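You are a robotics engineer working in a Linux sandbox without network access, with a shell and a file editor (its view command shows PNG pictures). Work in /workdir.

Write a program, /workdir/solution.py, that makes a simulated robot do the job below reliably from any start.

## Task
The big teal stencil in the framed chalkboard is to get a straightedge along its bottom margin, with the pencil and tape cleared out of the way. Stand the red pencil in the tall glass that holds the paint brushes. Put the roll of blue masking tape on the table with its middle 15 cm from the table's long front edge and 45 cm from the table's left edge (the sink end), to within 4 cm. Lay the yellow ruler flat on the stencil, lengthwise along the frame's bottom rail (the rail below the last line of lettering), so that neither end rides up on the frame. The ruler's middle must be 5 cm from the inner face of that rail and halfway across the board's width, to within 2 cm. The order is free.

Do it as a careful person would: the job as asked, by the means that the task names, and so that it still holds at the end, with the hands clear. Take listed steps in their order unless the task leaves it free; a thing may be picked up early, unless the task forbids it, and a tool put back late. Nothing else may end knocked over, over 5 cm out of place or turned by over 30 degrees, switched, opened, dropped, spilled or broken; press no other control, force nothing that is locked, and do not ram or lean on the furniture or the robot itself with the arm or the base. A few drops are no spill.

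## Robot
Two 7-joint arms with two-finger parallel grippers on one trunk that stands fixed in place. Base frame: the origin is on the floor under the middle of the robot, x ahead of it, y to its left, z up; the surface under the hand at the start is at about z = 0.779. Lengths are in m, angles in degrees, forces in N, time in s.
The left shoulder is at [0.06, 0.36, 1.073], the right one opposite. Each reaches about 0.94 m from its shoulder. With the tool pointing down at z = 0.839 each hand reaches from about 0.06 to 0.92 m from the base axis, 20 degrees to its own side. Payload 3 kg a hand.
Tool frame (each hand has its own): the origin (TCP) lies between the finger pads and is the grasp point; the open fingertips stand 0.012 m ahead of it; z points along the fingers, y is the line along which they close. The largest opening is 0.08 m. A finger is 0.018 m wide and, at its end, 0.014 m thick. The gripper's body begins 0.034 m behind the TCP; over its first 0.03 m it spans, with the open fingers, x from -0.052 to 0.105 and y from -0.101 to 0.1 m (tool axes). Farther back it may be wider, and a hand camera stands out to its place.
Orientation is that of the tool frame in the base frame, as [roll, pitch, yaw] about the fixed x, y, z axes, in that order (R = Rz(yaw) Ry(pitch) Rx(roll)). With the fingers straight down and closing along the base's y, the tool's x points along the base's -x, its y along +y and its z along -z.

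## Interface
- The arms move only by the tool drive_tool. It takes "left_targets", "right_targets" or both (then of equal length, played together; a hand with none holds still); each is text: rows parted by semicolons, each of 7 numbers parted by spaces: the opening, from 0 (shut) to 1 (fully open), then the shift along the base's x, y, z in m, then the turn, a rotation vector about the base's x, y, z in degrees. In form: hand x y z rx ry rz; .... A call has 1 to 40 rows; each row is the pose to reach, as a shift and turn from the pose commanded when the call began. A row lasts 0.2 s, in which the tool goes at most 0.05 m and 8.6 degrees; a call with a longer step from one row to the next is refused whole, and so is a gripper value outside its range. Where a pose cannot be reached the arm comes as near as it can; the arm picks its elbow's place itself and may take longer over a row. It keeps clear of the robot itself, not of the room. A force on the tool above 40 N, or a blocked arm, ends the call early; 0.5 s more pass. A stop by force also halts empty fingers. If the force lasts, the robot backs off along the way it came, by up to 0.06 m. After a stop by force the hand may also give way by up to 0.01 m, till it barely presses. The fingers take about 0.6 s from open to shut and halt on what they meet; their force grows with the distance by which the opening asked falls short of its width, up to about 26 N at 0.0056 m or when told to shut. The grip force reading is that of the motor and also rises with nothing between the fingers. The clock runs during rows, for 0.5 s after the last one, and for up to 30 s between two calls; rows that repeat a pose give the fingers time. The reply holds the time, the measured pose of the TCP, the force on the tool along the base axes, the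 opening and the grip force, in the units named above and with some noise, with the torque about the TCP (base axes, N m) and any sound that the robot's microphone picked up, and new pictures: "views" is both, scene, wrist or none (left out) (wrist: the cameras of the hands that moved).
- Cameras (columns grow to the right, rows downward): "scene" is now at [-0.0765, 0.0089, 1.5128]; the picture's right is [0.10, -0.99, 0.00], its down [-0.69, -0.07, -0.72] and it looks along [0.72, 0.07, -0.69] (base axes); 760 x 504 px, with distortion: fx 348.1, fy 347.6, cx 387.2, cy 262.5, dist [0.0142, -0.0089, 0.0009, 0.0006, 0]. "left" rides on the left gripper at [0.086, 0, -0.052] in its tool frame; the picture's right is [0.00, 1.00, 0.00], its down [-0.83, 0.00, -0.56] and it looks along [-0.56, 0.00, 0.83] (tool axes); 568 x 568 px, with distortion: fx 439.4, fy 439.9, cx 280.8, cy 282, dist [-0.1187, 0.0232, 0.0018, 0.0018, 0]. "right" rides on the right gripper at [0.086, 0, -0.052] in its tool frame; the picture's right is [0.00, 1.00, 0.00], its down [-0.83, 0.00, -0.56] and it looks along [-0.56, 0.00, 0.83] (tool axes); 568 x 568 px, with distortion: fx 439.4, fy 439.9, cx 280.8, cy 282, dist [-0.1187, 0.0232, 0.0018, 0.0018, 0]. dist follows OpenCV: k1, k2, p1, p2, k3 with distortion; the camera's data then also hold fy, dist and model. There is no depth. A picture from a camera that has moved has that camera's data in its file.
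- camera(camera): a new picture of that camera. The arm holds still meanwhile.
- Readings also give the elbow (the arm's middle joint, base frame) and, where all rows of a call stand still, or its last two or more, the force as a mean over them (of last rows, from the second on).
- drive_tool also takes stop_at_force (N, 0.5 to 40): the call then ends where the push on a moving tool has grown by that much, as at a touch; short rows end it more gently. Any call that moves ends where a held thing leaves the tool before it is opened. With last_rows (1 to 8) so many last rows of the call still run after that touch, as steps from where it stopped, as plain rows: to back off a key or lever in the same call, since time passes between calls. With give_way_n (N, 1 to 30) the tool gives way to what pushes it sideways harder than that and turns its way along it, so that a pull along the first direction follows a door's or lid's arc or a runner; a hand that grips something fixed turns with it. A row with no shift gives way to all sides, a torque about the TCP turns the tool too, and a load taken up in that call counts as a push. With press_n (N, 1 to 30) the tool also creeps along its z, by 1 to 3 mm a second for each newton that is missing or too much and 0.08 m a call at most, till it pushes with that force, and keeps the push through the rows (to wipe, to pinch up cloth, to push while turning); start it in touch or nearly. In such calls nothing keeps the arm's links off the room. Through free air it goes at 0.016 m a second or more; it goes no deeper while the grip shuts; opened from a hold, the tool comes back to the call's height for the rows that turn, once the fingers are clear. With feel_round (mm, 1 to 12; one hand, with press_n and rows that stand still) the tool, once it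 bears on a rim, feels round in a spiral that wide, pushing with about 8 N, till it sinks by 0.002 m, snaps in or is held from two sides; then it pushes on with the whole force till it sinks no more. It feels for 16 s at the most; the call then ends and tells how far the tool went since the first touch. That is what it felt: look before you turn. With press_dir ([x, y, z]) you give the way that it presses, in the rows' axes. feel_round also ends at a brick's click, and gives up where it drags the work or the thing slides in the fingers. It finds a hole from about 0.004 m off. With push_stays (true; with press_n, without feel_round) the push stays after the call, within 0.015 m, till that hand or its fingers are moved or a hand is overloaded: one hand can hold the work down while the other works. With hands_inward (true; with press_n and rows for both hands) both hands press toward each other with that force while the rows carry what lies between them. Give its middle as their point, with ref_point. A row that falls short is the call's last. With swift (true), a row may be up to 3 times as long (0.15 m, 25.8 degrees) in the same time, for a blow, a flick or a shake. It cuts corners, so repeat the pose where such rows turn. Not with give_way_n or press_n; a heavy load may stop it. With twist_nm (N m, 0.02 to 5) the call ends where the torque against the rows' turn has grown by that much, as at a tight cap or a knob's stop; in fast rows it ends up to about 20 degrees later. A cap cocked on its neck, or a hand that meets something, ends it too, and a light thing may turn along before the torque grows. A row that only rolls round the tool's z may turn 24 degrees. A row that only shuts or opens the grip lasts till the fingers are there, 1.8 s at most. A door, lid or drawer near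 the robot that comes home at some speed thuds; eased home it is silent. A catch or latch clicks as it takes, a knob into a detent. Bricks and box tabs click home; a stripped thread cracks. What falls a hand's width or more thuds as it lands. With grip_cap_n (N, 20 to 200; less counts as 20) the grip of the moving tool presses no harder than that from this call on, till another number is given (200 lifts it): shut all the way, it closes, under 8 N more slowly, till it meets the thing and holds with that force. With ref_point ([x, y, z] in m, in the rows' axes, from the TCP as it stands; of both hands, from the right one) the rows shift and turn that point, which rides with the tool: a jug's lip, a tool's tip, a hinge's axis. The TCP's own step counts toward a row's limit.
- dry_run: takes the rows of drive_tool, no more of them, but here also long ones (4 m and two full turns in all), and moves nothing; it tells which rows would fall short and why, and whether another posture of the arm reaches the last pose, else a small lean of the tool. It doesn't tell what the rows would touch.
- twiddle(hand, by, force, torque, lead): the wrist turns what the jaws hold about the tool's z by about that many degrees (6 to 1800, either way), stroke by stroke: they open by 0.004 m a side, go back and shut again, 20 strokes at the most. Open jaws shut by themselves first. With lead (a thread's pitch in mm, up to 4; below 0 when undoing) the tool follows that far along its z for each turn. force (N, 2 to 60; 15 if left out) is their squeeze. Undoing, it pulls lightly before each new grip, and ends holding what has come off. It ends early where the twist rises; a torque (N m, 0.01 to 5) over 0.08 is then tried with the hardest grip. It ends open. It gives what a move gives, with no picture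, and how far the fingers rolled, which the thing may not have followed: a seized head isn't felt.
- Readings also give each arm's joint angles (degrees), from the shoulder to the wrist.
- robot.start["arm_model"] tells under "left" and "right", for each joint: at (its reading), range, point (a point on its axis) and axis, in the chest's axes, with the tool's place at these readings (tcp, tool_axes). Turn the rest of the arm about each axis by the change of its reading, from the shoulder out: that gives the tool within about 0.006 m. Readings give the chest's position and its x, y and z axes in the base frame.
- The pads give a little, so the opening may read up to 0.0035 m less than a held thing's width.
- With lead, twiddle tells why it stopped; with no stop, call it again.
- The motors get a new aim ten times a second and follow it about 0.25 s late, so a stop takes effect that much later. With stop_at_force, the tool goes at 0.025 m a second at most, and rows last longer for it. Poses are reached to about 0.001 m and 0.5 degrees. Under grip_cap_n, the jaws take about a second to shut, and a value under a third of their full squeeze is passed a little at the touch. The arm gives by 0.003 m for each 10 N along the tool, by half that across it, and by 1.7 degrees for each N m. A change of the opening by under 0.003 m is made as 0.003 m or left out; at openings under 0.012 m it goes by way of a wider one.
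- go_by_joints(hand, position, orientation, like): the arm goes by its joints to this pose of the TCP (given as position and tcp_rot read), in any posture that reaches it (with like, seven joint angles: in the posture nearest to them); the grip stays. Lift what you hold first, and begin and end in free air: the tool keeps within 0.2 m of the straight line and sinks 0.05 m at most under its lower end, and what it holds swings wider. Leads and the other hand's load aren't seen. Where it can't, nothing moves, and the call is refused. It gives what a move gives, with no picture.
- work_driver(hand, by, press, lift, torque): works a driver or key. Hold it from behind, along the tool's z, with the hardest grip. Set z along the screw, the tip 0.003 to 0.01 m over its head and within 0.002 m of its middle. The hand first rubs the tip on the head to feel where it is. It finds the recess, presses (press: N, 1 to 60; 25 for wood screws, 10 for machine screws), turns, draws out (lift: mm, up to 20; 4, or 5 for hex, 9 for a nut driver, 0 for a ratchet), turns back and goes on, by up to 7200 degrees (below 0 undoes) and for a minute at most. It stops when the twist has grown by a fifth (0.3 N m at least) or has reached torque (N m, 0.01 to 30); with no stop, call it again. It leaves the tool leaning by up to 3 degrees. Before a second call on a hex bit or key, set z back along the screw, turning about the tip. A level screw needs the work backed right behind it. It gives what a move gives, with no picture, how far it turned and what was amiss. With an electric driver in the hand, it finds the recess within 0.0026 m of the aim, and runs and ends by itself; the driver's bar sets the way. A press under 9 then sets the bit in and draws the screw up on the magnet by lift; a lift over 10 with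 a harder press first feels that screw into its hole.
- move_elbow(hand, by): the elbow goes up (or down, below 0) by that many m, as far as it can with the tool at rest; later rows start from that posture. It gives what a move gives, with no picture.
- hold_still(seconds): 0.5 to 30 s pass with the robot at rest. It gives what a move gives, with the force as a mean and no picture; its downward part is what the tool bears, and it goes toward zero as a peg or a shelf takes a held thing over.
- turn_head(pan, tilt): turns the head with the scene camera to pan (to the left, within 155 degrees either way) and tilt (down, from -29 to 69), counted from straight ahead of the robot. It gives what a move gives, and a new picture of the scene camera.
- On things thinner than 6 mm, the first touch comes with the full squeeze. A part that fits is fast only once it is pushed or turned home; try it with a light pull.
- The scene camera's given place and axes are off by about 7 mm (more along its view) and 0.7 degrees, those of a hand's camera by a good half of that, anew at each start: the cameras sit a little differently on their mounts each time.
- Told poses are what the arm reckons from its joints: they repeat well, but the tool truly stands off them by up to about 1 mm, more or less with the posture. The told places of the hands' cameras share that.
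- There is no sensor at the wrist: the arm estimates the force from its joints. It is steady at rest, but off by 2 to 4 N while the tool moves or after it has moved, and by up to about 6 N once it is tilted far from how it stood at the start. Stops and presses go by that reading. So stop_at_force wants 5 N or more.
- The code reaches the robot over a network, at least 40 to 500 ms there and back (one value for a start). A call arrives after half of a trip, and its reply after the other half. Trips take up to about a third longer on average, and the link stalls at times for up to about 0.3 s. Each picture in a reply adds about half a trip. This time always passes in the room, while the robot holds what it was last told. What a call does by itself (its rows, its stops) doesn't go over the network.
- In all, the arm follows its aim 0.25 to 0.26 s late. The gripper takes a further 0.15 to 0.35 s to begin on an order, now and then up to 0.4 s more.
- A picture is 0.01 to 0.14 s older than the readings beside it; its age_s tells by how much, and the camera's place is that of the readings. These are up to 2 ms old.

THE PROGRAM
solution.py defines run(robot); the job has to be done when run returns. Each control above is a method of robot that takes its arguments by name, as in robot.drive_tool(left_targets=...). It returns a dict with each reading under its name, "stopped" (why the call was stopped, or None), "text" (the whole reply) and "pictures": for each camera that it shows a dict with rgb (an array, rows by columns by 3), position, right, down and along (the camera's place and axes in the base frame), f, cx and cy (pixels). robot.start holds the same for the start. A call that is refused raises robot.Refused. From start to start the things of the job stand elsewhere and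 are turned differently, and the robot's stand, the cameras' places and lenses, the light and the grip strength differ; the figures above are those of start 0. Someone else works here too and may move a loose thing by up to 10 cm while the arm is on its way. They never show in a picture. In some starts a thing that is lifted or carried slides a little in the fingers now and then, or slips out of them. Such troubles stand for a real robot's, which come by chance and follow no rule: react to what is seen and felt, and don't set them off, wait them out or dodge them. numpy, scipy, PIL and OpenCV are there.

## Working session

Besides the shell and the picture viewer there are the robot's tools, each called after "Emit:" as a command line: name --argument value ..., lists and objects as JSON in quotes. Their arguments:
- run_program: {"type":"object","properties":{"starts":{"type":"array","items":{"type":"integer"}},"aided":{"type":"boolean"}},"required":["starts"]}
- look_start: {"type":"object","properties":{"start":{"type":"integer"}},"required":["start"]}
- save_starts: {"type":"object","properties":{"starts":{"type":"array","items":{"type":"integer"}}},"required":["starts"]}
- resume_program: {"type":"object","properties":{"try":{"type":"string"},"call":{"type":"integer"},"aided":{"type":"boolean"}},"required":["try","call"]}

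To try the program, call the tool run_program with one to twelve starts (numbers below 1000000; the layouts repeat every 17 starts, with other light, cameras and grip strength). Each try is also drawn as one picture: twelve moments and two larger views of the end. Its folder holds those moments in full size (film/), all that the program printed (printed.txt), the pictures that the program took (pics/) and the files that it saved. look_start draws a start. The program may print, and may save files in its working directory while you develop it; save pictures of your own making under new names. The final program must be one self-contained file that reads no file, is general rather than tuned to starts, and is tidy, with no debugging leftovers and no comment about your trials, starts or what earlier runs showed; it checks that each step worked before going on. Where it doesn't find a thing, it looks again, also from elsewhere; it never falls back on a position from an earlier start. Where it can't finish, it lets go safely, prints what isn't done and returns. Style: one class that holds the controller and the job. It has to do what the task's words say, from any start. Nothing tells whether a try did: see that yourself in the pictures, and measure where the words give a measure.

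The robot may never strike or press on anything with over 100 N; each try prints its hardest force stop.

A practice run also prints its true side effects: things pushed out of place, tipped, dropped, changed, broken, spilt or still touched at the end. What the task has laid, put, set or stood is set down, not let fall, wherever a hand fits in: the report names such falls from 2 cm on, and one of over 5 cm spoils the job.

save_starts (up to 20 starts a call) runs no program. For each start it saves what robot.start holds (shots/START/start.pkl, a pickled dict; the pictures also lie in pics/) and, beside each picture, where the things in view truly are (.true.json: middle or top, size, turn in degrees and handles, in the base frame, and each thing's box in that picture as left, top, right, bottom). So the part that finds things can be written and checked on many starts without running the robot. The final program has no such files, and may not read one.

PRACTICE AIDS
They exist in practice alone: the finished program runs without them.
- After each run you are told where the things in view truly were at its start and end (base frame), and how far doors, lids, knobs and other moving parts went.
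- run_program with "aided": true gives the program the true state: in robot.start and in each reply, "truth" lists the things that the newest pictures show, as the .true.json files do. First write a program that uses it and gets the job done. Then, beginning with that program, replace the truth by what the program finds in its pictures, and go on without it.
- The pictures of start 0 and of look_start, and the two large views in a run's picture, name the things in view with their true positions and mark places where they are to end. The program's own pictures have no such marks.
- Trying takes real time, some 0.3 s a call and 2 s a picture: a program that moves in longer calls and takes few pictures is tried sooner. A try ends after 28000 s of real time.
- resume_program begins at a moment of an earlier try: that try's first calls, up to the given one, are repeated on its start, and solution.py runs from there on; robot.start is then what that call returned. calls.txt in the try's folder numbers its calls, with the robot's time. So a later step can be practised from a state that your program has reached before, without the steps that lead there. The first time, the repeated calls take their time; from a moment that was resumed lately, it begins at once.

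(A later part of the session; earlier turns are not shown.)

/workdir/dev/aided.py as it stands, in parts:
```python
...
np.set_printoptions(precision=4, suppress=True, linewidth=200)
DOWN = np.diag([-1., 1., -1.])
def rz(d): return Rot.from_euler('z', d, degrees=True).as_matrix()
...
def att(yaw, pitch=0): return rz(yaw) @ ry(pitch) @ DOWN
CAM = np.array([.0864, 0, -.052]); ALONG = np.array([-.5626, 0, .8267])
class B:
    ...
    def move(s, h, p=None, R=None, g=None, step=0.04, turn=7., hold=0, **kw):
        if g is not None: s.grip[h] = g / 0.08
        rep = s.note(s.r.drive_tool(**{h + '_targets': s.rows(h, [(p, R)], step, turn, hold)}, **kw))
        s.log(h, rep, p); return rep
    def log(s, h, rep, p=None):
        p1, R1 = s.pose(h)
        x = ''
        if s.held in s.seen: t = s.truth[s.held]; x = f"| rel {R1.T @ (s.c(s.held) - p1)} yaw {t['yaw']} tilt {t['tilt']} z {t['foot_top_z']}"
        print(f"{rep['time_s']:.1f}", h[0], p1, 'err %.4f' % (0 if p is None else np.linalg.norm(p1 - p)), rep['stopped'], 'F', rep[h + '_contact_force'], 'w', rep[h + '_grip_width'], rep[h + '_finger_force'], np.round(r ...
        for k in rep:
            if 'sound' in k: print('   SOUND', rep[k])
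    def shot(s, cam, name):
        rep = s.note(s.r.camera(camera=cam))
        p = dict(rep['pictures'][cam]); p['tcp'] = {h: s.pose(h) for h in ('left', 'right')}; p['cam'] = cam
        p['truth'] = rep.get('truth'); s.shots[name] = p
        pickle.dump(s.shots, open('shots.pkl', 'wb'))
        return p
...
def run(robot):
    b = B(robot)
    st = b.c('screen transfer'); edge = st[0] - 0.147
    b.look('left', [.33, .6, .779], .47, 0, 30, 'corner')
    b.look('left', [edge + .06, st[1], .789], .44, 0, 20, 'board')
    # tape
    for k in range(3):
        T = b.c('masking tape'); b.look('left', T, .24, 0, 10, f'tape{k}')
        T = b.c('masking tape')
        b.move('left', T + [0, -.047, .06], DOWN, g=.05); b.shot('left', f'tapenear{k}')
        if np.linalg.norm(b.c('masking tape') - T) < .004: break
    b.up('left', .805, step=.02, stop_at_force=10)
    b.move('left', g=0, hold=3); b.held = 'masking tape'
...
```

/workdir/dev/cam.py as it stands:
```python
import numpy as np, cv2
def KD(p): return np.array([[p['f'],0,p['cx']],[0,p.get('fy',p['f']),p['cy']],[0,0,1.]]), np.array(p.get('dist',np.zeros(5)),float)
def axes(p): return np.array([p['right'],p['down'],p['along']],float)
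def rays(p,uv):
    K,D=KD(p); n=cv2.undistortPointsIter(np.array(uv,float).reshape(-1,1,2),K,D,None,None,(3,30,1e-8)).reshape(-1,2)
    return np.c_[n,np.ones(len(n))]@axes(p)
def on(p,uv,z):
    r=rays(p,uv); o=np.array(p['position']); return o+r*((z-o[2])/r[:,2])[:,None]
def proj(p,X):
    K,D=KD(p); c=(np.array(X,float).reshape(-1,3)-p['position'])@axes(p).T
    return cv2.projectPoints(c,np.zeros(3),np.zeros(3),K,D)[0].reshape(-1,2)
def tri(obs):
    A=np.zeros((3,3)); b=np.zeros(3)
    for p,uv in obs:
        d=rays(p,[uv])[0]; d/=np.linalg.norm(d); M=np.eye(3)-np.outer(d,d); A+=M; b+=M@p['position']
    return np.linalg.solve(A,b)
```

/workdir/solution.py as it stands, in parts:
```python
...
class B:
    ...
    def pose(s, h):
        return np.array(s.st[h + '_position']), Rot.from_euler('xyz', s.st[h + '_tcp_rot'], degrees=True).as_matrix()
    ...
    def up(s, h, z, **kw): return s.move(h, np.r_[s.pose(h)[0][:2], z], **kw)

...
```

View /workdir/dev/a.png

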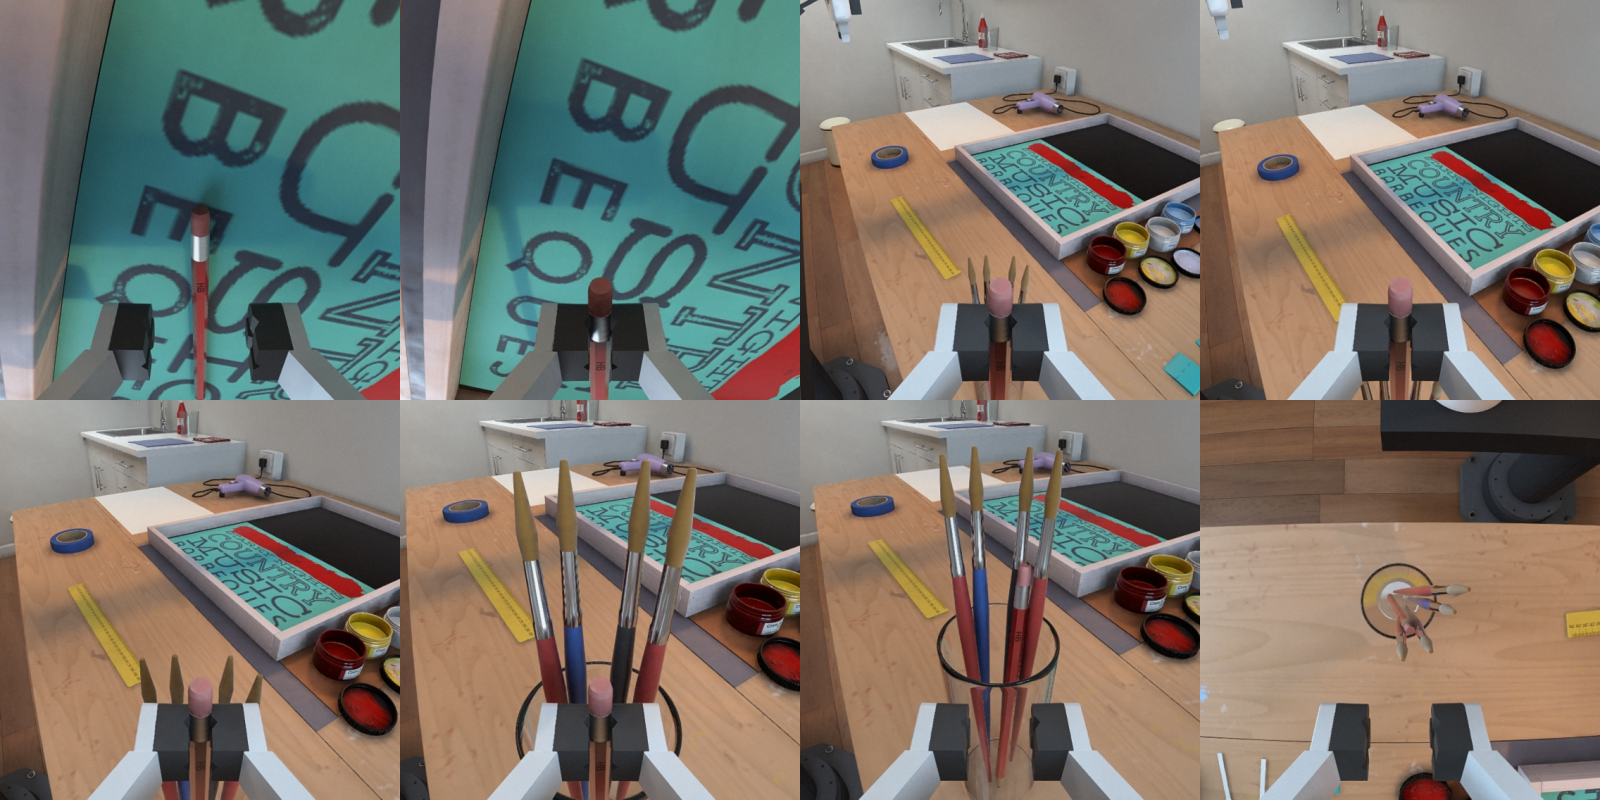

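```bash
cd /workdir; python3 - <<'E'
s=open('dev/aided.py').read()
s=s.replace("DOWN = np.diag","LOG = open('log.txt', 'w')\nimport builtins\ndef print(*a): builtins.print(*a, file=LOG, flush=True)\nDOWN = np.diag",1)
s=s.replace("rep['stopped'], 'F'","(rep['stopped'] or '')[:90].replace('the force on the tool changed by as much as was asked', 'TOUCH'), 'F'")
s=s.replace("[edge + .06, st[1], .789], .44, 0, 20,","[edge + .09, st[1], .789], .42, 0, 8,")
open('dev/aided.py','w').write(s)
E
cp dev/aided.py solution.py
```

```text
(no output)
```

Emit:
run_program --starts '[1,2,5,7,9,10]' --aided true

```text
start 1: the program ran to its end; ended at 139 s after 98 calls; force stops 0; side effects: none; picture: runs/005_start1/film.png
truly, at the start (base frame, m): pencil middle [0.631, -0.12, 0.792], turned -70.0 degrees; tall glass middle [0.38, -0.21, 0.854], turned -125.0 degrees; masking tape middle [0.65, 0.07, 0.801], turned -90.0 degrees; wooden table leaf top [0.36, -0.08, 0.779], turned -90.0 degrees; ruler middle [0.251, -0.029, 0.78], turned -85.0 degrees; screen transfer middle [0.703, -0.05, 0.789], its own corners [[0.556, 0.178, 0.789], [0.556, -0.279, 0.789], [0.85, -0.279, 0.789], [0.85, 0.178, 0.789]], 99% lying open; art brush middle [0.4, -0.22, 0.905], turned -28.0 degrees; art brush middle [0.4, -0.207, 0.903], turned -31.0 degrees; art brush middle [0.385, -0.231, 0.905], turned -76.0 degrees; art brush middle [0.374, -0.23, 0.905], turned -107.0 degrees; red paste jar middle [0.614, -0.353, 0.802], turned 5.0 degrees; yellow paste jar middle [0.688, -0.348, 0.802], turned 5.0 degrees; red paste lid middle [0.583, -0.431, 0.788], turned -90.0 degrees
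truly, at the end (base frame, m): pencil middle [0.626, -0.184, 0.792], turned 105.0 degrees; tall glass middle [0.38, -0.21, 0.854], turned -125.0 degrees; masking tape middle [0.361, 0.3, 0.791], turned -91.0 degrees; wooden table leaf top [0.36, -0.08, 0.779], turned -90.0 degrees; ruler middle [0.606, -0.05, 0.795], turned -90.0 degrees; screen transfer middle [0.703, -0.05, 0.789], its own corners [[0.556, 0.178, 0.789], [0.556, -0.279, 0.789], [0.85, -0.279, 0.789], [0.85, 0.178, 0.789]], 99% lying open; art brush middle [0.4, -0.207, 0.903], turned -31.0 degrees; art brush middle [0.4, -0.22, 0.905], turned -28.0 degrees; art brush middle [0.385, -0.231, 0.905], turned -76.0 degrees; art brush middle [0.374, -0.23, 0.905], turned -107.0 degrees; hardboard panel middle [0.744, -0.114, 0.781], turned -90.0 degrees; small squeegee middle [0.56, -0.575, 0.782], turned 94.0 degrees; red paste lid middle [0.583, -0.431, 0.788], turned -90.0 degrees; craft mat middle [0.771, -0.113, 0.779], turned -90.0 degrees

start 2: the program ran to its end; ended at 148 s after 94 calls; force stops 1, the hardest at 96 N; side effects: ruler was let fall 3 cm into its place; picture: runs/005_start2/film.png
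truly, at the start (base frame, m): pencil middle [0.631, -0.12, 0.792], turned -70.0 degrees; tall glass middle [0.462, -0.461, 0.854], turned -70.0 degrees; masking tape middle [0.65, 0.07, 0.801], turned -90.0 degrees; wooden table leaf top [0.36, -0.08, 0.779], turned -90.0 degrees; ruler middle [0.246, -0.011, 0.78], turned -85.0 degrees; screen transfer middle [0.703, -0.05, 0.789], its own corners [[0.556, 0.178, 0.789], [0.556, -0.279, 0.789], [0.85, -0.279, 0.789], [0.85, 0.178, 0.789]], 99% lying open; art brush middle [0.471, -0.443, 0.903], turned 25.0 degrees; art brush middle [0.481, -0.451, 0.905], turned 28.0 degrees; art brush middle [0.482, -0.468, 0.905], turned -20.0 degrees; art brush middle [0.475, -0.478, 0.905], turned -51.0 degrees
truly, at the end (base frame, m): pencil middle [0.462, -0.453, 0.878], turned -144.0 degrees; tall glass middle [0.462, -0.461, 0.854], turned -70.0 degrees; masking tape middle [0.36, 0.3, 0.791], turned -90.0 degrees; wooden table leaf top [0.36, -0.08, 0.779], turned -90.0 degrees; ruler middle [0.604, -0.055, 0.79], turned -90.0 degrees; screen transfer middle [0.7, -0.05, 0.789], its own corners [[0.552, 0.178, 0.789], [0.553, -0.279, 0.789], [0.847, -0.279, 0.789], [0.846, 0.178, 0.789]], 100% lying open; art brush middle [0.475, -0.478, 0.905], turned -51.0 degrees; art brush middle [0.482, -0.468, 0.905], turned -20.0 degrees; art brush middle [0.481, -0.451, 0.905], turned 28.0 degrees; art brush middle [0.471, -0.443, 0.903], turned 25.0 degrees; hardboard panel middle [0.743, -0.114, 0.781], turned -90.0 degrees; small squeegee middle [0.56, -0.575, 0.782], turned 94.0 degrees; red paste lid middle [0.583, -0.431, 0.788], turned -90.0 degrees; craft mat middle [0.771, -0.113, 0.779], turned -90.0 degrees

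start 5: the program ran to its end; ended at 136 s after 107 calls; force stops 1, the hardest at 79 N; side effects: ruler was let fall 3 cm into its place; picture: runs/005_start5/film.png
truly, at the start (base frame, m): pencil middle [0.631, -0.12, 0.792], turned -70.0 degrees; tall glass middle [0.247, -0.082, 0.854], turned -120.0 degrees; masking tape middle [0.65, 0.07, 0.801], turned -90.0 degrees; ruler middle [0.469, 0.145, 0.78], turned -85.0 degrees; screen transfer middle [0.703, -0.05, 0.789], its own corners [[0.556, 0.178, 0.789], [0.556, -0.279, 0.789], [0.85, -0.279, 0.789], [0.85, 0.178, 0.789]], 99% lying open; art brush middle [0.267, -0.09, 0.905], turned -22.0 degrees; art brush middle [0.266, -0.078, 0.903], turned -26.0 degrees; art brush middle [0.254, -0.102, 0.905], turned -71.0 degrees; art brush middle [0.242, -0.103, 0.905], turned -102.0 degrees
truly, at the end (base frame, m): pencil middle [0.252, -0.073, 0.875], turned 176.0 degrees; tall glass middle [0.247, -0.082, 0.854], turned -120.0 degrees; masking tape middle [0.359, 0.299, 0.791], turned -90.0 degrees; ruler middle [0.605, -0.054, 0.79], turned -90.0 degrees; screen transfer middle [0.703, -0.05, 0.789], its own corners [[0.556, 0.178, 0.789], [0.556, -0.279, 0.789], [0.85, -0.279, 0.789], [0.85, 0.178, 0.789]], 99% lying open; art brush middle [0.256, -0.092, 0.9], turned -73.0 degrees; art brush middle [0.239, -0.069, 0.9], turned 92.0 degrees; art brush middle [0.242, -0.097, 0.9], turned -153.0 degrees; art brush middle [0.231, -0.081, 0.9], turned 141.0 degrees; hardboard panel middle [0.743, -0.114, 0.781], turned -90.0 degrees; small squeegee middle [0.56, -0.575, 0.782], turned 94.0 degrees; red paste lid middle [0.583, -0.432, 0.788], turned -90.0 degrees; craft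 mat middle [0.771, -0.113, 0.779], turned -90.0 degrees

start 7: the program ran to its end; ended at 136 s after 100 calls; force stops 1, the hardest at 95 N; side effects: none; picture: runs/005_start7/film.png
truly, at the start (base frame, m): pencil middle [0.681, -0.17, 0.792], turned -70.0 degrees; tall glass middle [0.33, -0.459, 0.854], turned -129.0 degrees; masking tape middle [0.7, 0.02, 0.801], turned -90.0 degrees; wooden table leaf top [0.41, -0.13, 0.779], turned -90.0 degrees; ruler middle [0.365, -0.119, 0.78], turned -85.0 degrees; screen transfer middle [0.753, -0.1, 0.789], its own corners [[0.606, 0.128, 0.789], [0.606, -0.329, 0.789], [0.9, -0.329, 0.789], [0.9, 0.128, 0.789]], 99% lying open; art brush middle [0.35, -0.458, 0.903], turned -34.0 degrees; art brush middle [0.349, -0.47, 0.905], turned -31.0 degrees; red paste jar middle [0.664, -0.403, 0.802], turned 5.0 degrees; art brush middle [0.334, -0.48, 0.905], turned -79.0 degrees; art brush middle [0.322, -0.479, 0.905], turned -110.0 degrees; yellow paste jar middle [0.738, -0.398, 0.802], turned 5.0 degrees; red paste lid middle [0.633, -0.481, 0.788], turned -90.0 degrees
truly, at the end (base frame, m): pencil middle [0.325, -0.445, 0.878], turned -93.0 degrees; tall glass middle [0.33, -0.459, 0.854], turned -129.0 degrees; masking tape middle [0.411, 0.25, 0.791], turned -91.0 degrees; wooden table leaf top [0.41, -0.13, 0.779], turned -90.0 degrees; ruler middle [0.437, -0.109, 0.78], turned -85.0 degrees; screen transfer middle [0.753, -0.1, 0.789], its own corners [[0.606, 0.128, 0.789], [0.606, -0.329, 0.789], [0.9, -0.329, 0.789], [0.9, 0.128, 0.789]], 99% lying open; art brush middle [0.349, -0.47, 0.905], turned -31.0 degrees; art brush middle [0.35, -0.458, 0.903], turned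 -34.0 degrees; art brush middle [0.334, -0.48, 0.905], turned -79.0 degrees; art brush middle [0.322, -0.479, 0.905], turned -111.0 degrees; hardboard panel middle [0.794, -0.164, 0.781], turned -90.0 degrees; craft mat middle [0.821, -0.163, 0.779], turned -90.0 degrees

start 9: the program ran to its end; ended at 131 s after 96 calls; force stops 0; side effects: none; picture: runs/005_start9/film.png
truly, at the start (base frame, m): pencil middle [0.731, -0.17, 0.792], turned -70.0 degrees; tall glass middle [0.544, -0.514, 0.854], turned 123.0 degrees; masking tape middle [0.75, 0.02, 0.801], turned -90.0 degrees; wooden table leaf top [0.46, -0.13, 0.779], turned -90.0 degrees; ruler middle [0.543, -0.141, 0.78], turned -85.0 degrees; screen transfer middle [0.803, -0.1, 0.789], its own corners [[0.656, 0.128, 0.789], [0.656, -0.329, 0.789], [0.95, -0.329, 0.789], [0.95, 0.128, 0.789]], 99% lying open; art brush middle [0.528, -0.501, 0.905], turned 141.0 degrees; art brush middle [0.522, -0.511, 0.905], turned 172.0 degrees; art brush middle [0.527, -0.528, 0.905], turned -140.0 degrees; art brush middle [0.539, -0.533, 0.903], turned -143.0 degrees
truly, at the end (base frame, m): pencil middle [0.557, -0.503, 0.878], turned -117.0 degrees; tall glass middle [0.544, -0.514, 0.854], turned 123.0 degrees; masking tape middle [0.46, 0.25, 0.791], turned -90.0 degrees; wooden table leaf top [0.46, -0.13, 0.779], turned -90.0 degrees; ruler middle [0.708, -0.102, 0.79], turned -90.0 degrees; screen transfer middle [0.803, -0.1, 0.789], its own corners [[0.656, 0.128, 0.789], [0.656, -0.329, 0.789], [0.95, -0.329, 0.789], [0.95, 0.128, 0.789]], 99% lying open; art brush middle [0.522, -0.511, 0.905], turned 172.0 degrees; art brush middle [0.528, -0.501, 0.905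], turned 141.0 degrees; art brush middle [0.527, -0.528, 0.905], turned -140.0 degrees; art brush middle [0.539, -0.534, 0.904], turned -145.0 degrees; hardboard panel middle [0.843, -0.164, 0.781], turned -90.0 degrees; craft mat middle [0.871, -0.163, 0.779], turned -90.0 degrees

start 10: the program ran to its end; ended at 145 s after 103 calls; force stops 0; side effects: none; picture: runs/005_start10/film.png
truly, at the start (base frame, m): pencil middle [0.731, -0.17, 0.792], turned -70.0 degrees; tall glass middle [0.368, -0.315, 0.854], turned -81.0 degrees; masking tape middle [0.75, 0.02, 0.801], turned -90.0 degrees; wooden table leaf top [0.46, -0.13, 0.779], turned -90.0 degrees; ruler middle [0.525, -0.061, 0.78], turned -85.0 degrees; screen transfer middle [0.803, -0.1, 0.789], its own corners [[0.656, 0.128, 0.789], [0.656, -0.329, 0.789], [0.95, -0.329, 0.789], [0.95, 0.128, 0.789]], 99% lying open; art brush middle [0.389, -0.309, 0.905], turned 16.0 degrees; art brush middle [0.38, -0.299, 0.903], turned 13.0 degrees; art brush middle [0.386, -0.326, 0.905], turned -32.0 degrees; art brush middle [0.377, -0.334, 0.905], turned -63.0 degrees
truly, at the end (base frame, m): pencil middle [0.368, -0.329, 0.877], turned 131.0 degrees; tall glass middle [0.368, -0.315, 0.854], turned -81.0 degrees; masking tape middle [0.46, 0.25, 0.791], turned -90.0 degrees; wooden table leaf top [0.46, -0.13, 0.779], turned -90.0 degrees; ruler middle [0.708, -0.102, 0.79], turned -90.0 degrees; screen transfer middle [0.803, -0.1, 0.789], its own corners [[0.656, 0.128, 0.789], [0.656, -0.329, 0.789], [0.95, -0.329, 0.789], [0.95, 0.128, 0.789]], 99% lying open; art brush middle [0.381, -0.332, 0.905], turned -45.0 degrees; art brush middle [0.387, -0.326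, 0.905], turned -30.0 degrees; art brush middle [0.389, -0.309, 0.905], turned 16.0 degrees; art brush middle [0.38, -0.3, 0.903], turned 13.0 degrees; hardboard panel middle [0.843, -0.164, 0.781], turned -90.0 degrees; craft mat middle [0.871, -0.163, 0.779], turned -90.0 degrees
```

```bash
cd /workdir; f(){ sed -e 's/stopped in row \([0-9]*\) ([a-z]* hand)://; s/; the commanded.*F \[/ F [/' runs/005_start$1/log.txt; }
for s in 1 2 5 7 9 10; do echo "=== $s"; f $s | grep -E "MOVED|SOUND|short|reach|force|block|left the|slip|held" | cut -c1-230; done; echo; echo ==== 1; f 1 | sed -n '23,38p' | cut -c1-200;  echo ==== 2; f 2 | tail -9 | cut -c1-220; echo ==== 7; f 7 | tail -18 | head -12| cut -c1-200
```

```text
=== 1
129 0 right hand would fall short: row 2, 3, 4, 5, 6, 7 (row 2: the arm would meet the robot's body; short by 0.0 m and 92.0 degrees; another posture of the arm reaches the last pose)
119 -10 right hand would fall short: row 2, 3, 4, 5, 6, 7 (row 2: the arm would meet the robot's body; short by 0.0 m and 102.0 degrees; another posture of the arm reaches the last pose)
139 10 right hand would fall short: row 2, 3, 4, 5, 6, 7 (row 2: the arm would meet the robot's body; short by 0.0 m and 80.0 degrees; another posture of the arm reaches the last pose)
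109 -20 every row is in reach
57.2 r [ 0.5463 -0.0771  1.1614] err 0.2087  the held thing left the tool F [0.2, 0.6, -2.1] w 0.0 21.1 [ 21   0   9 105   0  75  79] | rel [-0.1308 -0.0101  0.3699] yaw 105.0 tilt 112 z [0.787, 0.798]
!!! MOVED ruler [0.251, -0.029, 0.78] -85.0 -> [0.252, -0.023, 0.781] -85.0 t 107.7
!!! MOVED ruler [0.252, -0.023, 0.781] -85.0 -> [0.259, 0.011, 0.78] -85.0 t 107.7
!!! MOVED ruler [0.259, 0.011, 0.78] -85.0 -> [0.267, 0.055, 0.78] -85.0 t 111.4
=== 2
-176 0 right hand would fall short: row 3, 4, 5, 6, 7 (row 3: joint 4 at its end (1 is at the shoulder); short by 0.013 m and 19.0 degrees; another posture of the arm reaches the last pose)
174 -10 right hand would fall short: row 3, 4, 5, 6, 7 (row 3: joint 2, 4 at its end (1 is at the shoulder); short by 0.018 m and 26.0 degrees; another posture of the arm reaches the last pose)
-166 10 right hand would fall short: row 3, 4, 5, 6, 7 (row 3: joint 4 at its end (1 is at the shoulder); short by 0.004 m and 5.0 degrees; another posture of the arm reaches the last pose)
164 -20 right hand would fall short: row 2, 3, 4, 5, 6, 7 (row 2: joint 2, 7 at its end (1 is at the shoulder); short by 0.001 m and 3.0 degrees; no clear posture reaches the last pose from here; it does with the tool turned by [0
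-156 20 every row is in reach
!!! MOVED screen transfer [0.703, -0.05, 0.789] None -> [0.7, -0.05, 0.789] None t 141.6
141.6 l [ 0.6064 -0.0507  0.8021] err 0.0000  the force on the tool passed its limit at 96 N (the readings F [1.1, -0.1, 2.4] w 0.0441 0.2 [ 21  46  18  94 -20  43 -41] | rel [-0.0023 -0.0025  0.0121] yaw -92.0 tilt 0 z [0.789, 0.
=== 5
132 0 right hand would fall short: row 2, 3, 4, 5, 6, 7 (row 2: the arm would meet the robot's body; short by 0.0 m and 117.0 degrees; another posture of the arm reaches the last pose)
122 -10 right hand would fall short: row 2, 3, 4, 5, 6, 7 (row 2: the arm would meet the robot's body; short by 0.0 m and 128.0 degrees; another posture of the arm reaches the last pose)
142 10 right hand would fall short: row 2, 3, 4, 5, 6, 7 (row 2: joint 2, 7 at its end (1 is at the shoulder); short by 0.0 m and 106.0 degrees; another posture of the arm reaches the last pose)
112 -20 right hand would fall short: row 2, 3, 4, 5, 6, 7 (row 2: the arm would meet the robot's body; short by 0.0 m and 138.0 degrees; another posture of the arm reaches the last pose)
152 20 right hand would fall short: row 2, 3, 4, 5, 6, 7 (row 2: joint 2, 7 at its end (1 is at the shoulder); short by 0.002 m and 96.0 degrees; another posture of the arm reaches the last pose)
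102 -30 right hand would fall short: row 3, 4, 5, 6, 7 (row 3: the arm would meet the other arm; short by 0.036 m and 67.0 degrees; another posture of the arm reaches the last pose)
162 30 right hand would fall short: row 2, 3, 4, 5, 6, 7 (row 2: joint 2, 7 at its end (1 is at the shoulder); short by 0.002 m and 86.0 degrees; another posture of the arm reaches the last pose)
92 -40 right hand would fall short: row 3, 4, 5, 6, 7 (row 3: the arm would meet the other arm; short by 0.038 m and 70.0 degrees; another posture of the arm reaches the last pose)
172 40 right hand would fall short: row 2, 3, 4, 5, 6, 7 (row 2: joint 2, 7 at its end (1 is at the shoulder); short by 0.001 m and 76.0 degrees; another posture of the arm reaches the last pose)
82 -50 right hand would fall short: row 3, 4, 5, 6, 7 (row 3: the arm would meet the other arm; short by 0.04 m and 69.0 degrees; another posture of the arm reaches the last pose)
-178 50 right hand would fall short: row 1, 2, 3, 4, 5, 6, 7 (row 1: the arm would meet the robot's body; short by 0.05 m and 6.0 degrees; another posture of the arm reaches the last pose)
72 -60 right hand would fall short: row 3, 4, 5, 6, 7 (row 3: the arm would meet the other arm; short by 0.039 m and 65.0 degrees; another posture of the arm reaches the last pose)
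-168 60 right hand would fall short: row 2, 3, 4, 5, 6, 7 (row 2: the arm would meet the robot's body; short by 0.0 m and 53.0 degrees; another posture of the arm reaches the last pose)
62 -70 right hand would fall short: row 3, 4, 5, 6, 7 (row 3: the arm would meet the other arm; short by 0.032 m and 52.0 degrees; no clear posture reaches the last pose from here; it does with the tool turned by [0.0, 0.0, 15.0] 
-158 70 right hand would fall short: row 2, 3, 4, 5, 6, 7 (row 2: the arm would meet the robot's body; short by 0.0 m and 40.0 degrees; another posture of the arm reaches the last pose)
52 -80 right hand would fall short: row 3, 4, 5, 6, 7 (row 3: the arm would meet the other arm; short by 0.013 m and 20.0 degrees; another posture of the arm reaches the last pose)
-148 80 right hand would fall short: row 2, 3, 4, 5, 6, 7 (row 2: joint 2, 7 at its end (1 is at the shoulder); short by 0.0 m and 29.0 degrees; no clear posture reaches the last pose from here; it does with the tool turned by [6.
42 -90 every row is in reach
!!! MOVED tall glass [0.247, -0.082, 0.854] -120.0 -> [0.259, -0.07, 0.858] -120.0 t 90.8
!!! MOVED pencil [0.268, -0.058, 0.887] -146.0 -> [0.252, -0.073, 0.875] 176.0 t 92.6
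!!! MOVED tall glass [0.259, -0.07, 0.858] -120.0 -> [0.247, -0.082, 0.854] -120.0 t 92.6
130.4 l [ 0.6063 -0.0508  0.802 ] err 0.0000  the force on the tool passed its limit at 79 N (the readings F [-1.0, 0.6, 0.5] w 0.0347 0.1 [ 27  45  12  94 -12  42 -46] | rel [-0.0022 -0.0003  0.012 ] yaw -90.0 tilt 0 z [0.789, 0.
=== 7
124 0 right hand would fall short: row 2, 3, 4, 5, 6, 7 (row 2: joint 2, 7 at its end (1 is at the shoulder); short by 0.001 m and 50.0 degrees; no clear posture reaches the last pose from here; it does with the tool turned by [0.
114 -10 right hand would fall short: row 2, 3, 4, 5, 6, 7 (row 2: joint 2, 7 at its end (1 is at the shoulder); short by 0.002 m and 61.0 degrees; no clear posture reaches the last pose from here; it does with the tool turned by [
134 10 right hand would fall short: row 2, 3, 4, 5, 6, 7 (row 2: joint 2, 7 at its end (1 is at the shoulder); short by 0.002 m and 37.0 degrees; no clear posture reaches the last pose from here; it does with the tool turned by [8
104 -20 right hand would fall short: row 4, 5, 6, 7 (row 4: the arm would meet the robot's body; short by 0.006 m and 0.0 degrees; another posture of the arm reaches the last pose)
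144 20 right hand would fall short: row 2, 3, 4, 5, 6, 7 (row 2: joint 2, 7 at its end (1 is at the shoulder); short by 0.001 m and 25.0 degrees; no clear posture reaches the last pose from here; it does with the tool turned by [6
94 -30 every row is in reach
!!! MOVED ruler [0.365, -0.119, 0.78] -85.0 -> [0.396, -0.114, 0.78] -85.0 t 105.3
!!! MOVED ruler [0.396, -0.114, 0.78] -85.0 -> [0.421, -0.111, 0.78] -84.0 t 105.3
!!! MOVED ruler [0.421, -0.111, 0.78] -84.0 -> [0.43, -0.109, 0.78] -84.0 t 109.0
123.1 l [ 0.4303 -0.1083  0.8544] err 0.0156  the held thing left the tool F [0.9, 0.0, -0.8] w 0.0 18.2 [ 36  27  16 117 -12  37 -24] | rel [-0.0012  0.0067  0.0744] yaw -85.0 tilt 0 z [0.779, 0.782]
130.7 l [ 0.6545 -0.1004  0.8019] err 0.0000  the force on the tool passed its limit at 95 N (the readings F [-0.7, -0.7, 0.5] w 0.033 0.0 [ 29  58  13  71 -14  53 -46] | rel [-0.009  -0.2174  0.0223] yaw -85.0 tilt 0 z [0.779, 0.
=== 9
16 0 right hand would fall short: row 3, 4, 6, 7 (row 3: the arm is stretched; short by 0.039 m and 54.0 degrees; no clear posture reaches the last pose from here; it does with the tool turned by [0.0, 0.0, 30.0] degrees about the
6 -10 right hand would fall short: row 3, 4, 5, 6, 7 (row 3: the arm is stretched; short by 0.041 m and 58.0 degrees; no clear posture reaches the last pose from here)
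26 10 right hand would fall short: row 3, 4 (row 3: the arm is stretched; short by 0.033 m and 47.0 degrees; another posture of the arm reaches the last pose)
-4 -20 right hand would fall short: row 3, 4, 5, 6, 7 (row 3: the arm is stretched; short by 0.043 m and 59.0 degrees; no clear posture reaches the last pose from here)
36 20 right hand would fall short: row 3 (row 3: the arm is stretched; short by 0.019 m and 29.0 degrees; another posture of the arm reaches the last pose)
-14 -30 right hand would fall short: row 3, 4, 5, 6, 7 (row 3: the arm is stretched; short by 0.045 m and 59.0 degrees; no clear posture reaches the last pose from here)
46 30 every row is in reach
=== 10
172 0 right hand would fall short: row 2, 3, 4, 5, 6, 7 (row 2: joint 2, 7 at its end (1 is at the shoulder); short by 0.001 m and 21.0 degrees; no clear posture reaches the last pose from here; it does with the tool turned by [1.
162 -10 right hand would fall short: row 2, 3, 4, 5, 6, 7 (row 2: joint 2, 7 at its end (1 is at the shoulder); short by 0.002 m and 34.0 degrees; no clear posture reaches the last pose from here; it does with the tool turned by [
-178 10 right hand would fall short: row 2, 3, 4, 5, 6, 7 (row 2: joint 2, 7 at its end (1 is at the shoulder); short by 0.001 m and 7.0 degrees; no clear posture reaches the last pose from here; it does with the tool turned by [0
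152 -20 right hand would fall short: row 2, 3, 4, 5, 6, 7 (row 2: joint 2, 7 at its end (1 is at the shoulder); short by 0.001 m and 47.0 degrees; another posture of the arm reaches the last pose)
-168 20 right hand would fall short: row 3, 4, 5, 6, 7 (row 3: joint 2, 7 at its end (1 is at the shoulder); short by 0.046 m and 68.0 degrees; no clear posture reaches the last pose from here; it does with the tool turned by [-3.
142 -30 right hand would fall short: row 2, 3, 4, 5, 6, 7 (row 2: joint 2, 7 at its end (1 is at the shoulder); short by 0.001 m and 59.0 degrees; no clear posture reaches the last pose from here; it does with the tool turned by [
-158 30 right hand would fall short: row 3, 4, 5, 6, 7 (row 3: joint 2, 7 at its end (1 is at the shoulder); short by 0.031 m and 44.0 degrees; no clear posture reaches the last pose from here; it does with the tool turned by [-6.
132 -40 right hand would fall short: row 2, 3, 4, 5, 6, 7 (row 2: joint 2, 7 at its end (1 is at the shoulder); short by 0.002 m and 69.0 degrees; another posture of the arm reaches the last pose)
-148 40 right hand would fall short: row 3, 4, 5, 6, 7 (row 3: joint 4 at its end (1 is at the shoulder); short by 0.013 m and 17.0 degrees; no clear posture reaches the last pose from here; it does with the tool turned by [0.0, 0
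122 -50 right hand would fall short: row 2, 3, 4, 5, 6, 7 (row 2: joint 2, 7 at its end (1 is at the shoulder); short by 0.002 m and 79.0 degrees; another posture of the arm reaches the last pose)
-138 50 right hand would fall short: row 3, 4, 5, 6, 7 (row 3: joint 4 at its end (1 is at the shoulder); short by 0.004 m and 6.0 degrees; another posture of the arm reaches the last pose)
112 -60 right hand would fall short: row 2, 3, 4, 5, 6, 7 (row 2: joint 2, 7 at its end (1 is at the shoulder); short by 0.002 m and 90.0 degrees; another posture of the arm reaches the last pose)
-128 60 right hand would fall short: row 4, 5, 6, 7 (row 4: joint 4 at its end (1 is at the shoulder); short by 0.102 m and 0.0 degrees; no clear posture reaches the last pose from here; it does with the tool turned by [0.0, 0.0, 
102 -70 every row is in reach

==== 1
47.3 r [ 0.6074 -0.0553  0.8027] err 0.0127  TOUCH; the  F [1.2, 0.9, -1.0] w 0.0296 0.0 [ 23  36   6 109  -7  35 103] 
48.3 r [ 0.6074 -0.0553  0.8027] err 0.0000  F [1.2, 0.8, -0.9] w 0.0296 0.0 [ 23  36   6 109  -6  35 103] 
49.1 r [ 0.6075 -0.0553  0.8026] err 0.0006  F [1.0, 0.6, 0.8] w 0.0296 0.1 [ 23  36   6 109  -7  35 103] 
51.5 r [ 0.6076 -0.0552  0.8025] err 0.0000  F [1.0, 0.8, 1.4] w 0.0067 18.8 [ 23  36   6 109  -7  34 104] 
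52.8 r [ 0.607  -0.0551  0.8587] err 0.0014  F [1.4, 1.3, -1.5] w 0.0067 18.4 [ 22  30   7 110  -5  40 103] | rel [-0.0689 -0.0005  0.0096] yaw -70.0 tilt 13 z [0.844, 0.854]
55.4 r [ 0.607  -0.0553  1.1505] err 0.0005  F [1.9, 1.0, -0.9] w 0.0067 18.7 [ 22  12   8  92  -2  77 100] | rel [-0.069   0.0005  0.0094] yaw -70.0 tilt 13 z [1.136, 1.145]
129 0 right hand would fall short: row 2, 3, 4, 5, 6, 7 (row 2: the arm would meet the robot's body; short by 0.0 m and 92.0 degrees; another posture of the arm reaches the last pose)
119 -10 right hand would fall short: row 2, 3, 4, 5, 6, 7 (row 2: the arm would meet the robot's body; short by 0.0 m and 102.0 degrees; another posture of the arm reaches the last pose)
139 10 right hand would fall short: row 2, 3, 4, 5, 6, 7 (row 2: the arm would meet the robot's body; short by 0.0 m and 80.0 degrees; another posture of the arm reaches the last pose)
109 -20 every row is in reach
57.2 r [ 0.5463 -0.0771  1.1614] err 0.2087  the held thing left the tool F [0.2, 0.6, -2.1] w 0.0 21.1 [ 21   0   9 105   0  75  79] | rel [-0.1308 -0.0101  0.3699] yaw 105.0 tilt 112 z [0.787, 0.798
63.2 r [ 0.3522 -0.1442  1.1995] err 0.0006  F [0.7, 2.0, 0.7] w 0.0 21.5 [ 38 -31   7 130 -15  89 -65] | rel [-0.0192 -0.2468  0.4257] yaw 105.0 tilt 111 z [0.787, 0.798]
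66.2 r [ 0.3358 -0.0973  1.2208] err 0.0010  F [-2.7, 0.2, 0.1] w 0.0 21.9 [ 39   0  33 118 -58 134 -48] | rel [-0.4288 -0.2456  0.1768] yaw 105.0 tilt 111 z [0.787, 0.798]
68.1 r [ 0.3356 -0.097   1.1294] err 0.0008  F [-1.8, 1.0, -0.9] w 0.0 21.7 [ 39   8  33 122 -53 130 -35] | rel [-0.3374 -0.2457  0.1771] yaw 105.0 tilt 111 z [0.787, 0.798]
69.7 r [ 0.3696 -0.1914  1.11  ] err 0.0007  F [0.1, 1.8, 0.0] w 0.0 21.5 [ 33  -4  28 138 -57 117 -38] | rel [-0.318  -0.2446  0.0772] yaw 105.0 tilt 111 z [0.787, 0.798]
74.0 r [ 0.3691 -0.191   1.0301] err 0.0005  F [0.1, 0.8, 0.3] w 0.0 21.6 [ 33   8  27 138 -56 114 -26] | rel [-0.2381 -0.245   0.0778] yaw 105.0 tilt 111 z [0.787, 0.798]
==== 2
130.2 l [ 0.2462 -0.0109  0.7916] err 0.0000  F [0.6, 0.4, 1.6] w 0.0328 35.3 [ 36  17  21 151 -26  14  -3] 
131.9 l [ 0.2462 -0.0105  0.8698] err 0.0004  F [0.7, -0.3, 0.3] w 0.0328 36.2 [ 27   1  36 154  -1  25 -21] | rel [-0.0004 -0.0002  0.0108] yaw -85.0 tilt 0 z [0.857, 0.86]
135.9 l [ 0.6046 -0.0506  0.8698] err 0.0007  F [-0.8, -1.1, 0.1] w 0.0328 35.7 [ 19  39  21  95 -17  49 -43] | rel [-0.0005 -0.0006  0.0108] yaw -90.0 tilt 0 z [0.856, 0.861]
137.9 l [ 0.605  -0.0513  0.8108] err 0.0011  F [0.3, 0.4, 1.5] w 0.0328 36.4 [ 21  45  19  94 -20  44 -41] | rel [ 0.0003 -0.      0.0108] yaw -90.0 tilt 0 z [0.797, 0.802]
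140.3 l [ 0.6056 -0.0508  0.8011] err 0.0111  TOUCH; the c F [-0.3, 0.0, 1.7] w 0.0328 35.5 [ 21  46  18  94 -20  43 -41] | rel [-0.0002 -0.0006  0.0111] yaw -90.0 tilt 0 z [0.788, 0.791]
!!! MOVED screen transfer [0.703, -0.05, 0.789] None -> [0.7, -0.05, 0.789] None t 141.6
141.6 l [ 0.6064 -0.0507  0.8021] err 0.0000  the force on the tool passed its limit at 96 N (the readings F [1.1, -0.1, 2.4] w 0.0441 0.2 [ 21  46  18  94 -20  43 -41] | rel [-0.0023 -0.0025  0.0121] yaw -92.0 tilt 0 z 
143.5 l [ 0.6056 -0.0506  0.9999] err 0.0008  F [0.9, -0.6, 0.2] w 0.0456 0.1 [ 17  29  24  91 -13  62 -46] 
146.9 l [ 0.5168 -0.0514  1.1459] err 0.0016  F [0.7, -0.3, 0.6] w 0.0456 0.0 [26 14 16 88  2 84 42] 
==== 7
105.3 l [ 0.3649 -0.1195  0.8408] err 0.0009  F [-0.4, 0.4, 0.0] w 0.0598 0.1 [ 36  26  21 123 -16  34 -16] 
!!! MOVED ruler [0.396, -0.114, 0.78] -85.0 -> [0.421, -0.111, 0.78] -84.0 t 105.3
!!! MOVED ruler [0.421, -0.111, 0.78] -84.0 -> [0.43, -0.109, 0.78] -84.0 t 109.0
109.0 l [ 0.3667 -0.116   1.0671] err 0.0013  F [-0.1, 0.4, -2.0] w 0.0598 0.0 [ 37   8  17 108  12  72  56] 
112.6 l [ 0.4205 -0.1115  1.0801] err 0.0007  F [-1.6, 0.2, 0.2] w 0.0598 0.1 [ 33   8  21 108  -3  65 -30] 
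114.6 l [ 0.4306 -0.1086  0.8397] err 0.0008  F [0.8, -0.5, 0.5] w 0.0598 0.1 [ 35  29  17 117 -14  36 -23] 
115.9 l [ 0.4303 -0.1083  0.8002] err 0.0005  F [-0.1, 0.2, 1.4] w 0.0598 0.1 [ 38  34  14 116 -14  32 -22] 
118.1 l [ 0.4305 -0.1089  0.7913] err 0.0113  TOUCH; the c F [0.5, -0.2, 0.3] w 0.0598 0.0 [ 38  35  13 116 -15  31 -22] 
119.1 l [ 0.4306 -0.1088  0.7913] err 0.0000  F [0.4, -0.2, 0.5] w 0.0598 0.1 [ 38  35  13 116 -15  31 -22] 
119.9 l [ 0.4306 -0.1088  0.7913] err 0.0002  F [0.5, -0.2, 0.5] w 0.0598 0.1 [ 38  35  13 116 -15  31 -22] 
121.8 l [ 0.4306 -0.1088  0.7913] err 0.0000  F [0.4, -0.2, 0.3] w 0.033 22.4 [ 38  35  13 116 -15  31 -22] 
123.1 l [ 0.4303 -0.1083  0.8544] err 0.0156  the held thing left the tool F [0.9, 0.0, -0.8] w 0.0 18.2 [ 36  27  16 117 -12  37 -24] | rel [-0.0012  0.0067  0.0744] yaw -85.0 tilt 0 z [0.779, 0.782]
```

```bash
cd /workdir; grep "passed its" runs/005_start5/calls.txt runs/005_start5/log.txt | cut -c1-300; sed '/^def run/,$d' dev/aided.py > dev/lib.py; cp dev/lib.py solution.py; cat >> solution.py <<'E'
def run(robot):
    b = B(robot)
    b.move('left', [.45, .35, 1.2], att(-90, -20))
    b.move('right', [.5, -.08, 1.1], att(-90), g=.034)
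    R = att(-90, -56); a = R @ ALONG
    b.move('left', np.array([.5, -.08, 1.13]) - .33 * a - R @ CAM, R)
    b.shot('left', 'a')
    b.move('right', [.5, -.08, 1.1], att(0), g=.034); b.shot('left', 'b')
    b.move('right', [.5, -.08, 1.1], att(90), g=.008); b.shot('left', 'c')
    rep = robot.go_by_joints(hand='right', position=[.45, -.4, 1.2], orientation=[180, 0, 180]); print(rep['text'])
    rep = robot.turn_head(pan=-20, tilt=45); print(rep['text'], rep['pictures'].keys())
    rep = robot.hold_still(seconds=0.5); print(rep.keys())
E
```

```text
runs/005_start5/log.txt:130.4 l [ 0.6063 -0.0508  0.802 ] err 0.0000 stopped in row 1 (left hand): the force on the tool passed its limit at 79 N (the readings F [-1.0, 0.6, 0.5] w 0.0347 0.1 [ 27  45  12  94 -12  42 -46] | rel [-0.0022 -0.0003  0.012 ] yaw -90.0 tilt 0 z [0.789, 0.792]
```

Emit:
run_program --starts '[0]'

```text
start 0: the program ran to its end; ended at 20 s after 11 calls; force stops 0; side effects: none; picture: runs/006_start0/film.png
truly, at the start (base frame, m): pencil middle [0.731, -0.12, 0.792], turned -70.0 degrees; tall glass middle [0.413, -0.467, 0.854], turned -14.0 degrees; masking tape middle [0.75, 0.07, 0.801], turned -90.0 degrees; wooden table leaf top [0.46, -0.08, 0.779], turned -90.0 degrees; ruler middle [0.435, -0.083, 0.78], turned -85.0 degrees; screen transfer middle [0.803, -0.05, 0.789], its own corners [[0.656, 0.179, 0.789], [0.656, -0.278, 0.789], [0.95, -0.278, 0.789], [0.95, 0.179, 0.789]], 99% lying open; art brush middle [0.43, -0.454, 0.905], turned 36.0 degrees; art brush middle [0.415, -0.445, 0.905], turned 84.0 degrees; art brush middle [0.434, -0.466, 0.905], turned 4.0 degrees; art brush middle [0.403, -0.45, 0.903], turned 81.0 degrees
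truly, at the end (base frame, m): pencil middle [0.731, -0.12, 0.792], turned -70.0 degrees; tall glass middle [0.413, -0.467, 0.854], turned -14.0 degrees; masking tape middle [0.75, 0.07, 0.801], turned -90.0 degrees; wooden table leaf top [0.46, -0.08, 0.779], turned -90.0 degrees; ruler middle [0.435, -0.083, 0.78], turned -85.0 degrees; screen transfer middle [0.803, -0.05, 0.789], its own corners [[0.656, 0.179, 0.789], [0.656, -0.278, 0.789], [0.95, -0.278, 0.789], [0.95, 0.179, 0.789]], 99% lying open; art brush middle [0.415, -0.445, 0.905], turned 84.0 degrees; art brush middle [0.43, -0.454, 0.905], turned 36.0 degrees; art brush middle [0.434, -0.466, 0.905], turned 4.0 degrees; art brush middle [0.403, -0.45, 0.903], turned 81.0 degrees
```

```bash
cd /workdir; cut -c1-200 runs/006_start0/log.txt | grep -v "^left_\|^chest" | head -40; python3 - <<'E'
import sys; sys.path.insert(0,'dev')
from cam import *; import pickle
S=pickle.load(open('runs/006_start0/shots.pkl','rb'))
out=[]
for k,ax in (('a',1),('b',0),('c',1)):
    p=S[k]; P,R=p['tcp']['right']
    u=np.arange(-.12,.12,.0005); v=np.arange(-.19,.03,.0005)
    U,V=np.meshgrid(u,v)
    n=1-ax; side=np.sign((p['position']-P)@R[:,n])
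    X=P+U.reshape(-1,1)*R[:,ax]+V.reshape(-1,1)*R[:,2]+(side*.01*R[:,n] if ax==1 else 0)
    m=proj(p,X).reshape(*U.shape,2).astype(np.float32)
    im=cv2.remap(p['rgb'],m[...,0],m[...,1],cv2.INTER_CUBIC)
    for g in np.arange(-.12,.121,.02):
        x=int(round((g+.12)/.0005)); im[::4,min(x,479)]=(255,255,0) if abs(g)>1e-6 else (255,0,0)
    for g in np.arange(-.18,.03,.02):
        y=int(round((g+.19)/.0005)); im[y,::4]=(255,255,0) if abs(g)>1e-6 else (255,0,0)
    out.append(im)
cv2.imwrite('dev/a.png',np.hstack(out)[:,:,::-1])
E
```

```text
3.4 l [0.4492 0.3497 1.1998] err 0.0009  F [1.0, -0.9, 0.8] w 0.0799 0.1 [ 17 -32 -20 131  10  80 -92] 
6.7 r [ 0.4997 -0.0801  1.0993] err 0.0008  F [1.2, 0.4, -1.8] w 0.034 0.0 [ -7  -7  38 121   5  65 119] 
8.5 l [0.5    0.1589 1.1716] err 0.0005  F [-1.4, 0.9, 0.1] w 0.0799 0.0 [  34  -21  -24  135   54   63 -104] 
11.8 r [ 0.5002 -0.0801  1.1004] err 0.0005  F [0.3, -1.1, -2.1] w 0.034 0.0 [  0  -7  31 121   4  65  29] 
15.1 r [ 0.5005 -0.0801  1.0996] err 0.0006  F [1.1, -0.7, -0.8] w 0.0083 0.2 [  6  -6  26 121   3  65 -60] 
time_s: 17.2
right_position: [0.4496, -0.4004, 1.2002]
right_tcp_rot: [-180.0, 0.0, 179.8]
right_contact_force: [2.0, 0.7, -1.6]
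right_ft_torque: [-0.15, 0.08, -0.05]
right_grip_width: 0.0083
right_finger_force: 0.1
right_joint angles: [-33.2, -33.1, 21.0, 129.3, 11.4, 82.1, -16.8]
right_elbow: [-0.0142, -0.2759, 1.38]
head pan, tilt: [5.8, 44.0]
time_s: 18.6
right_position: [0.4497, -0.4, 1.2001]
right_tcp_rot: [-179.9, 0.0, -180.0]
right_contact_force: [1.9, 0.5, -1.4]
right_ft_torque: [-0.09, 0.07, -0.06]
right_grip_width: 0.0083
right_finger_force: 0.0
right_joint angles: [-33.2, -33.0, 21.1, 129.3, 11.3, 82.1, -16.8]
right_elbow: [-0.0142, -0.2759, 1.38]
head pan, tilt: [-19.9, 45.0] dict_keys(['scene'])
dict_keys(['stopped', 'text', 'time_s', 'left_position', 'left_tcp_rot', 'left_contact_force', 'left_mean force', 'left_ft_torque', 'left_grip_width', 'left_finger_force', 'left_joint angles', 'left_e
```

View /workdir/dev/a.png

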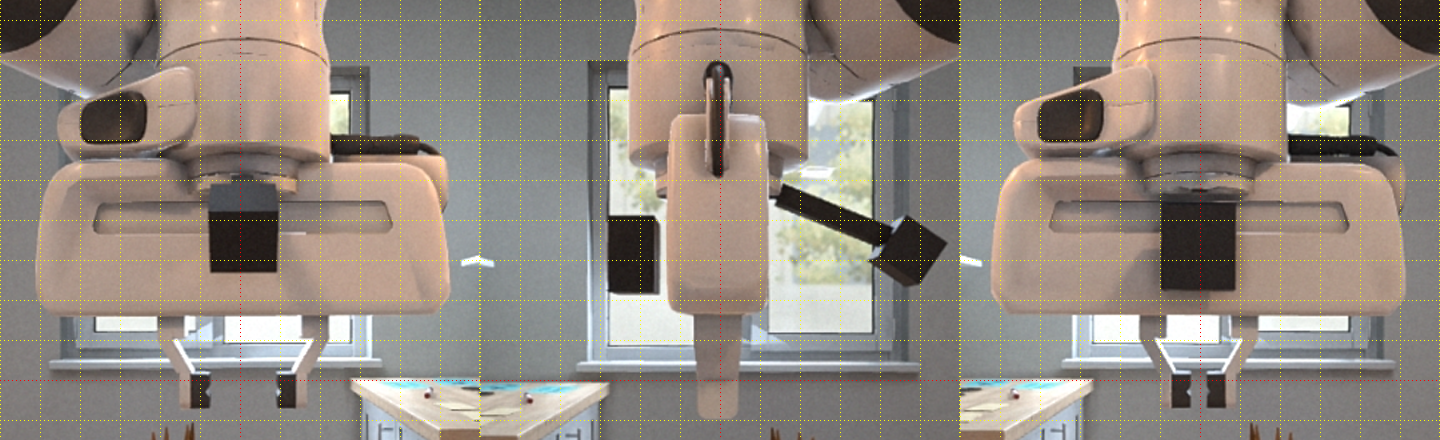

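```bash
cd /workdir; tail -8 runs/005_start5/calls.txt; cp dev/lib.py solution.py; cat >> solution.py <<'E'
def run(robot):
    b = B(robot); b.held = 'ruler'; b.grip['left'] = 0
    z = b.pose('left')[0][2]
    b.up('left', z + .002)
    for w in (.038, .042, .046, .05, .054, .058):
        r = b.move('left', g=w, hold=1)
        if r['stopped']: print(r['stopped']); break
    b.up('left', .9, step=.01)
E
```

```text
100 125.4 s camera
101 127.0 s drive_tool
102 129.4 s drive_tool
103 130.4 s drive_tool
104 132.1 s drive_tool
105 135.4 s drive_tool
106 135.6 s camera
107 135.9 s camera
```

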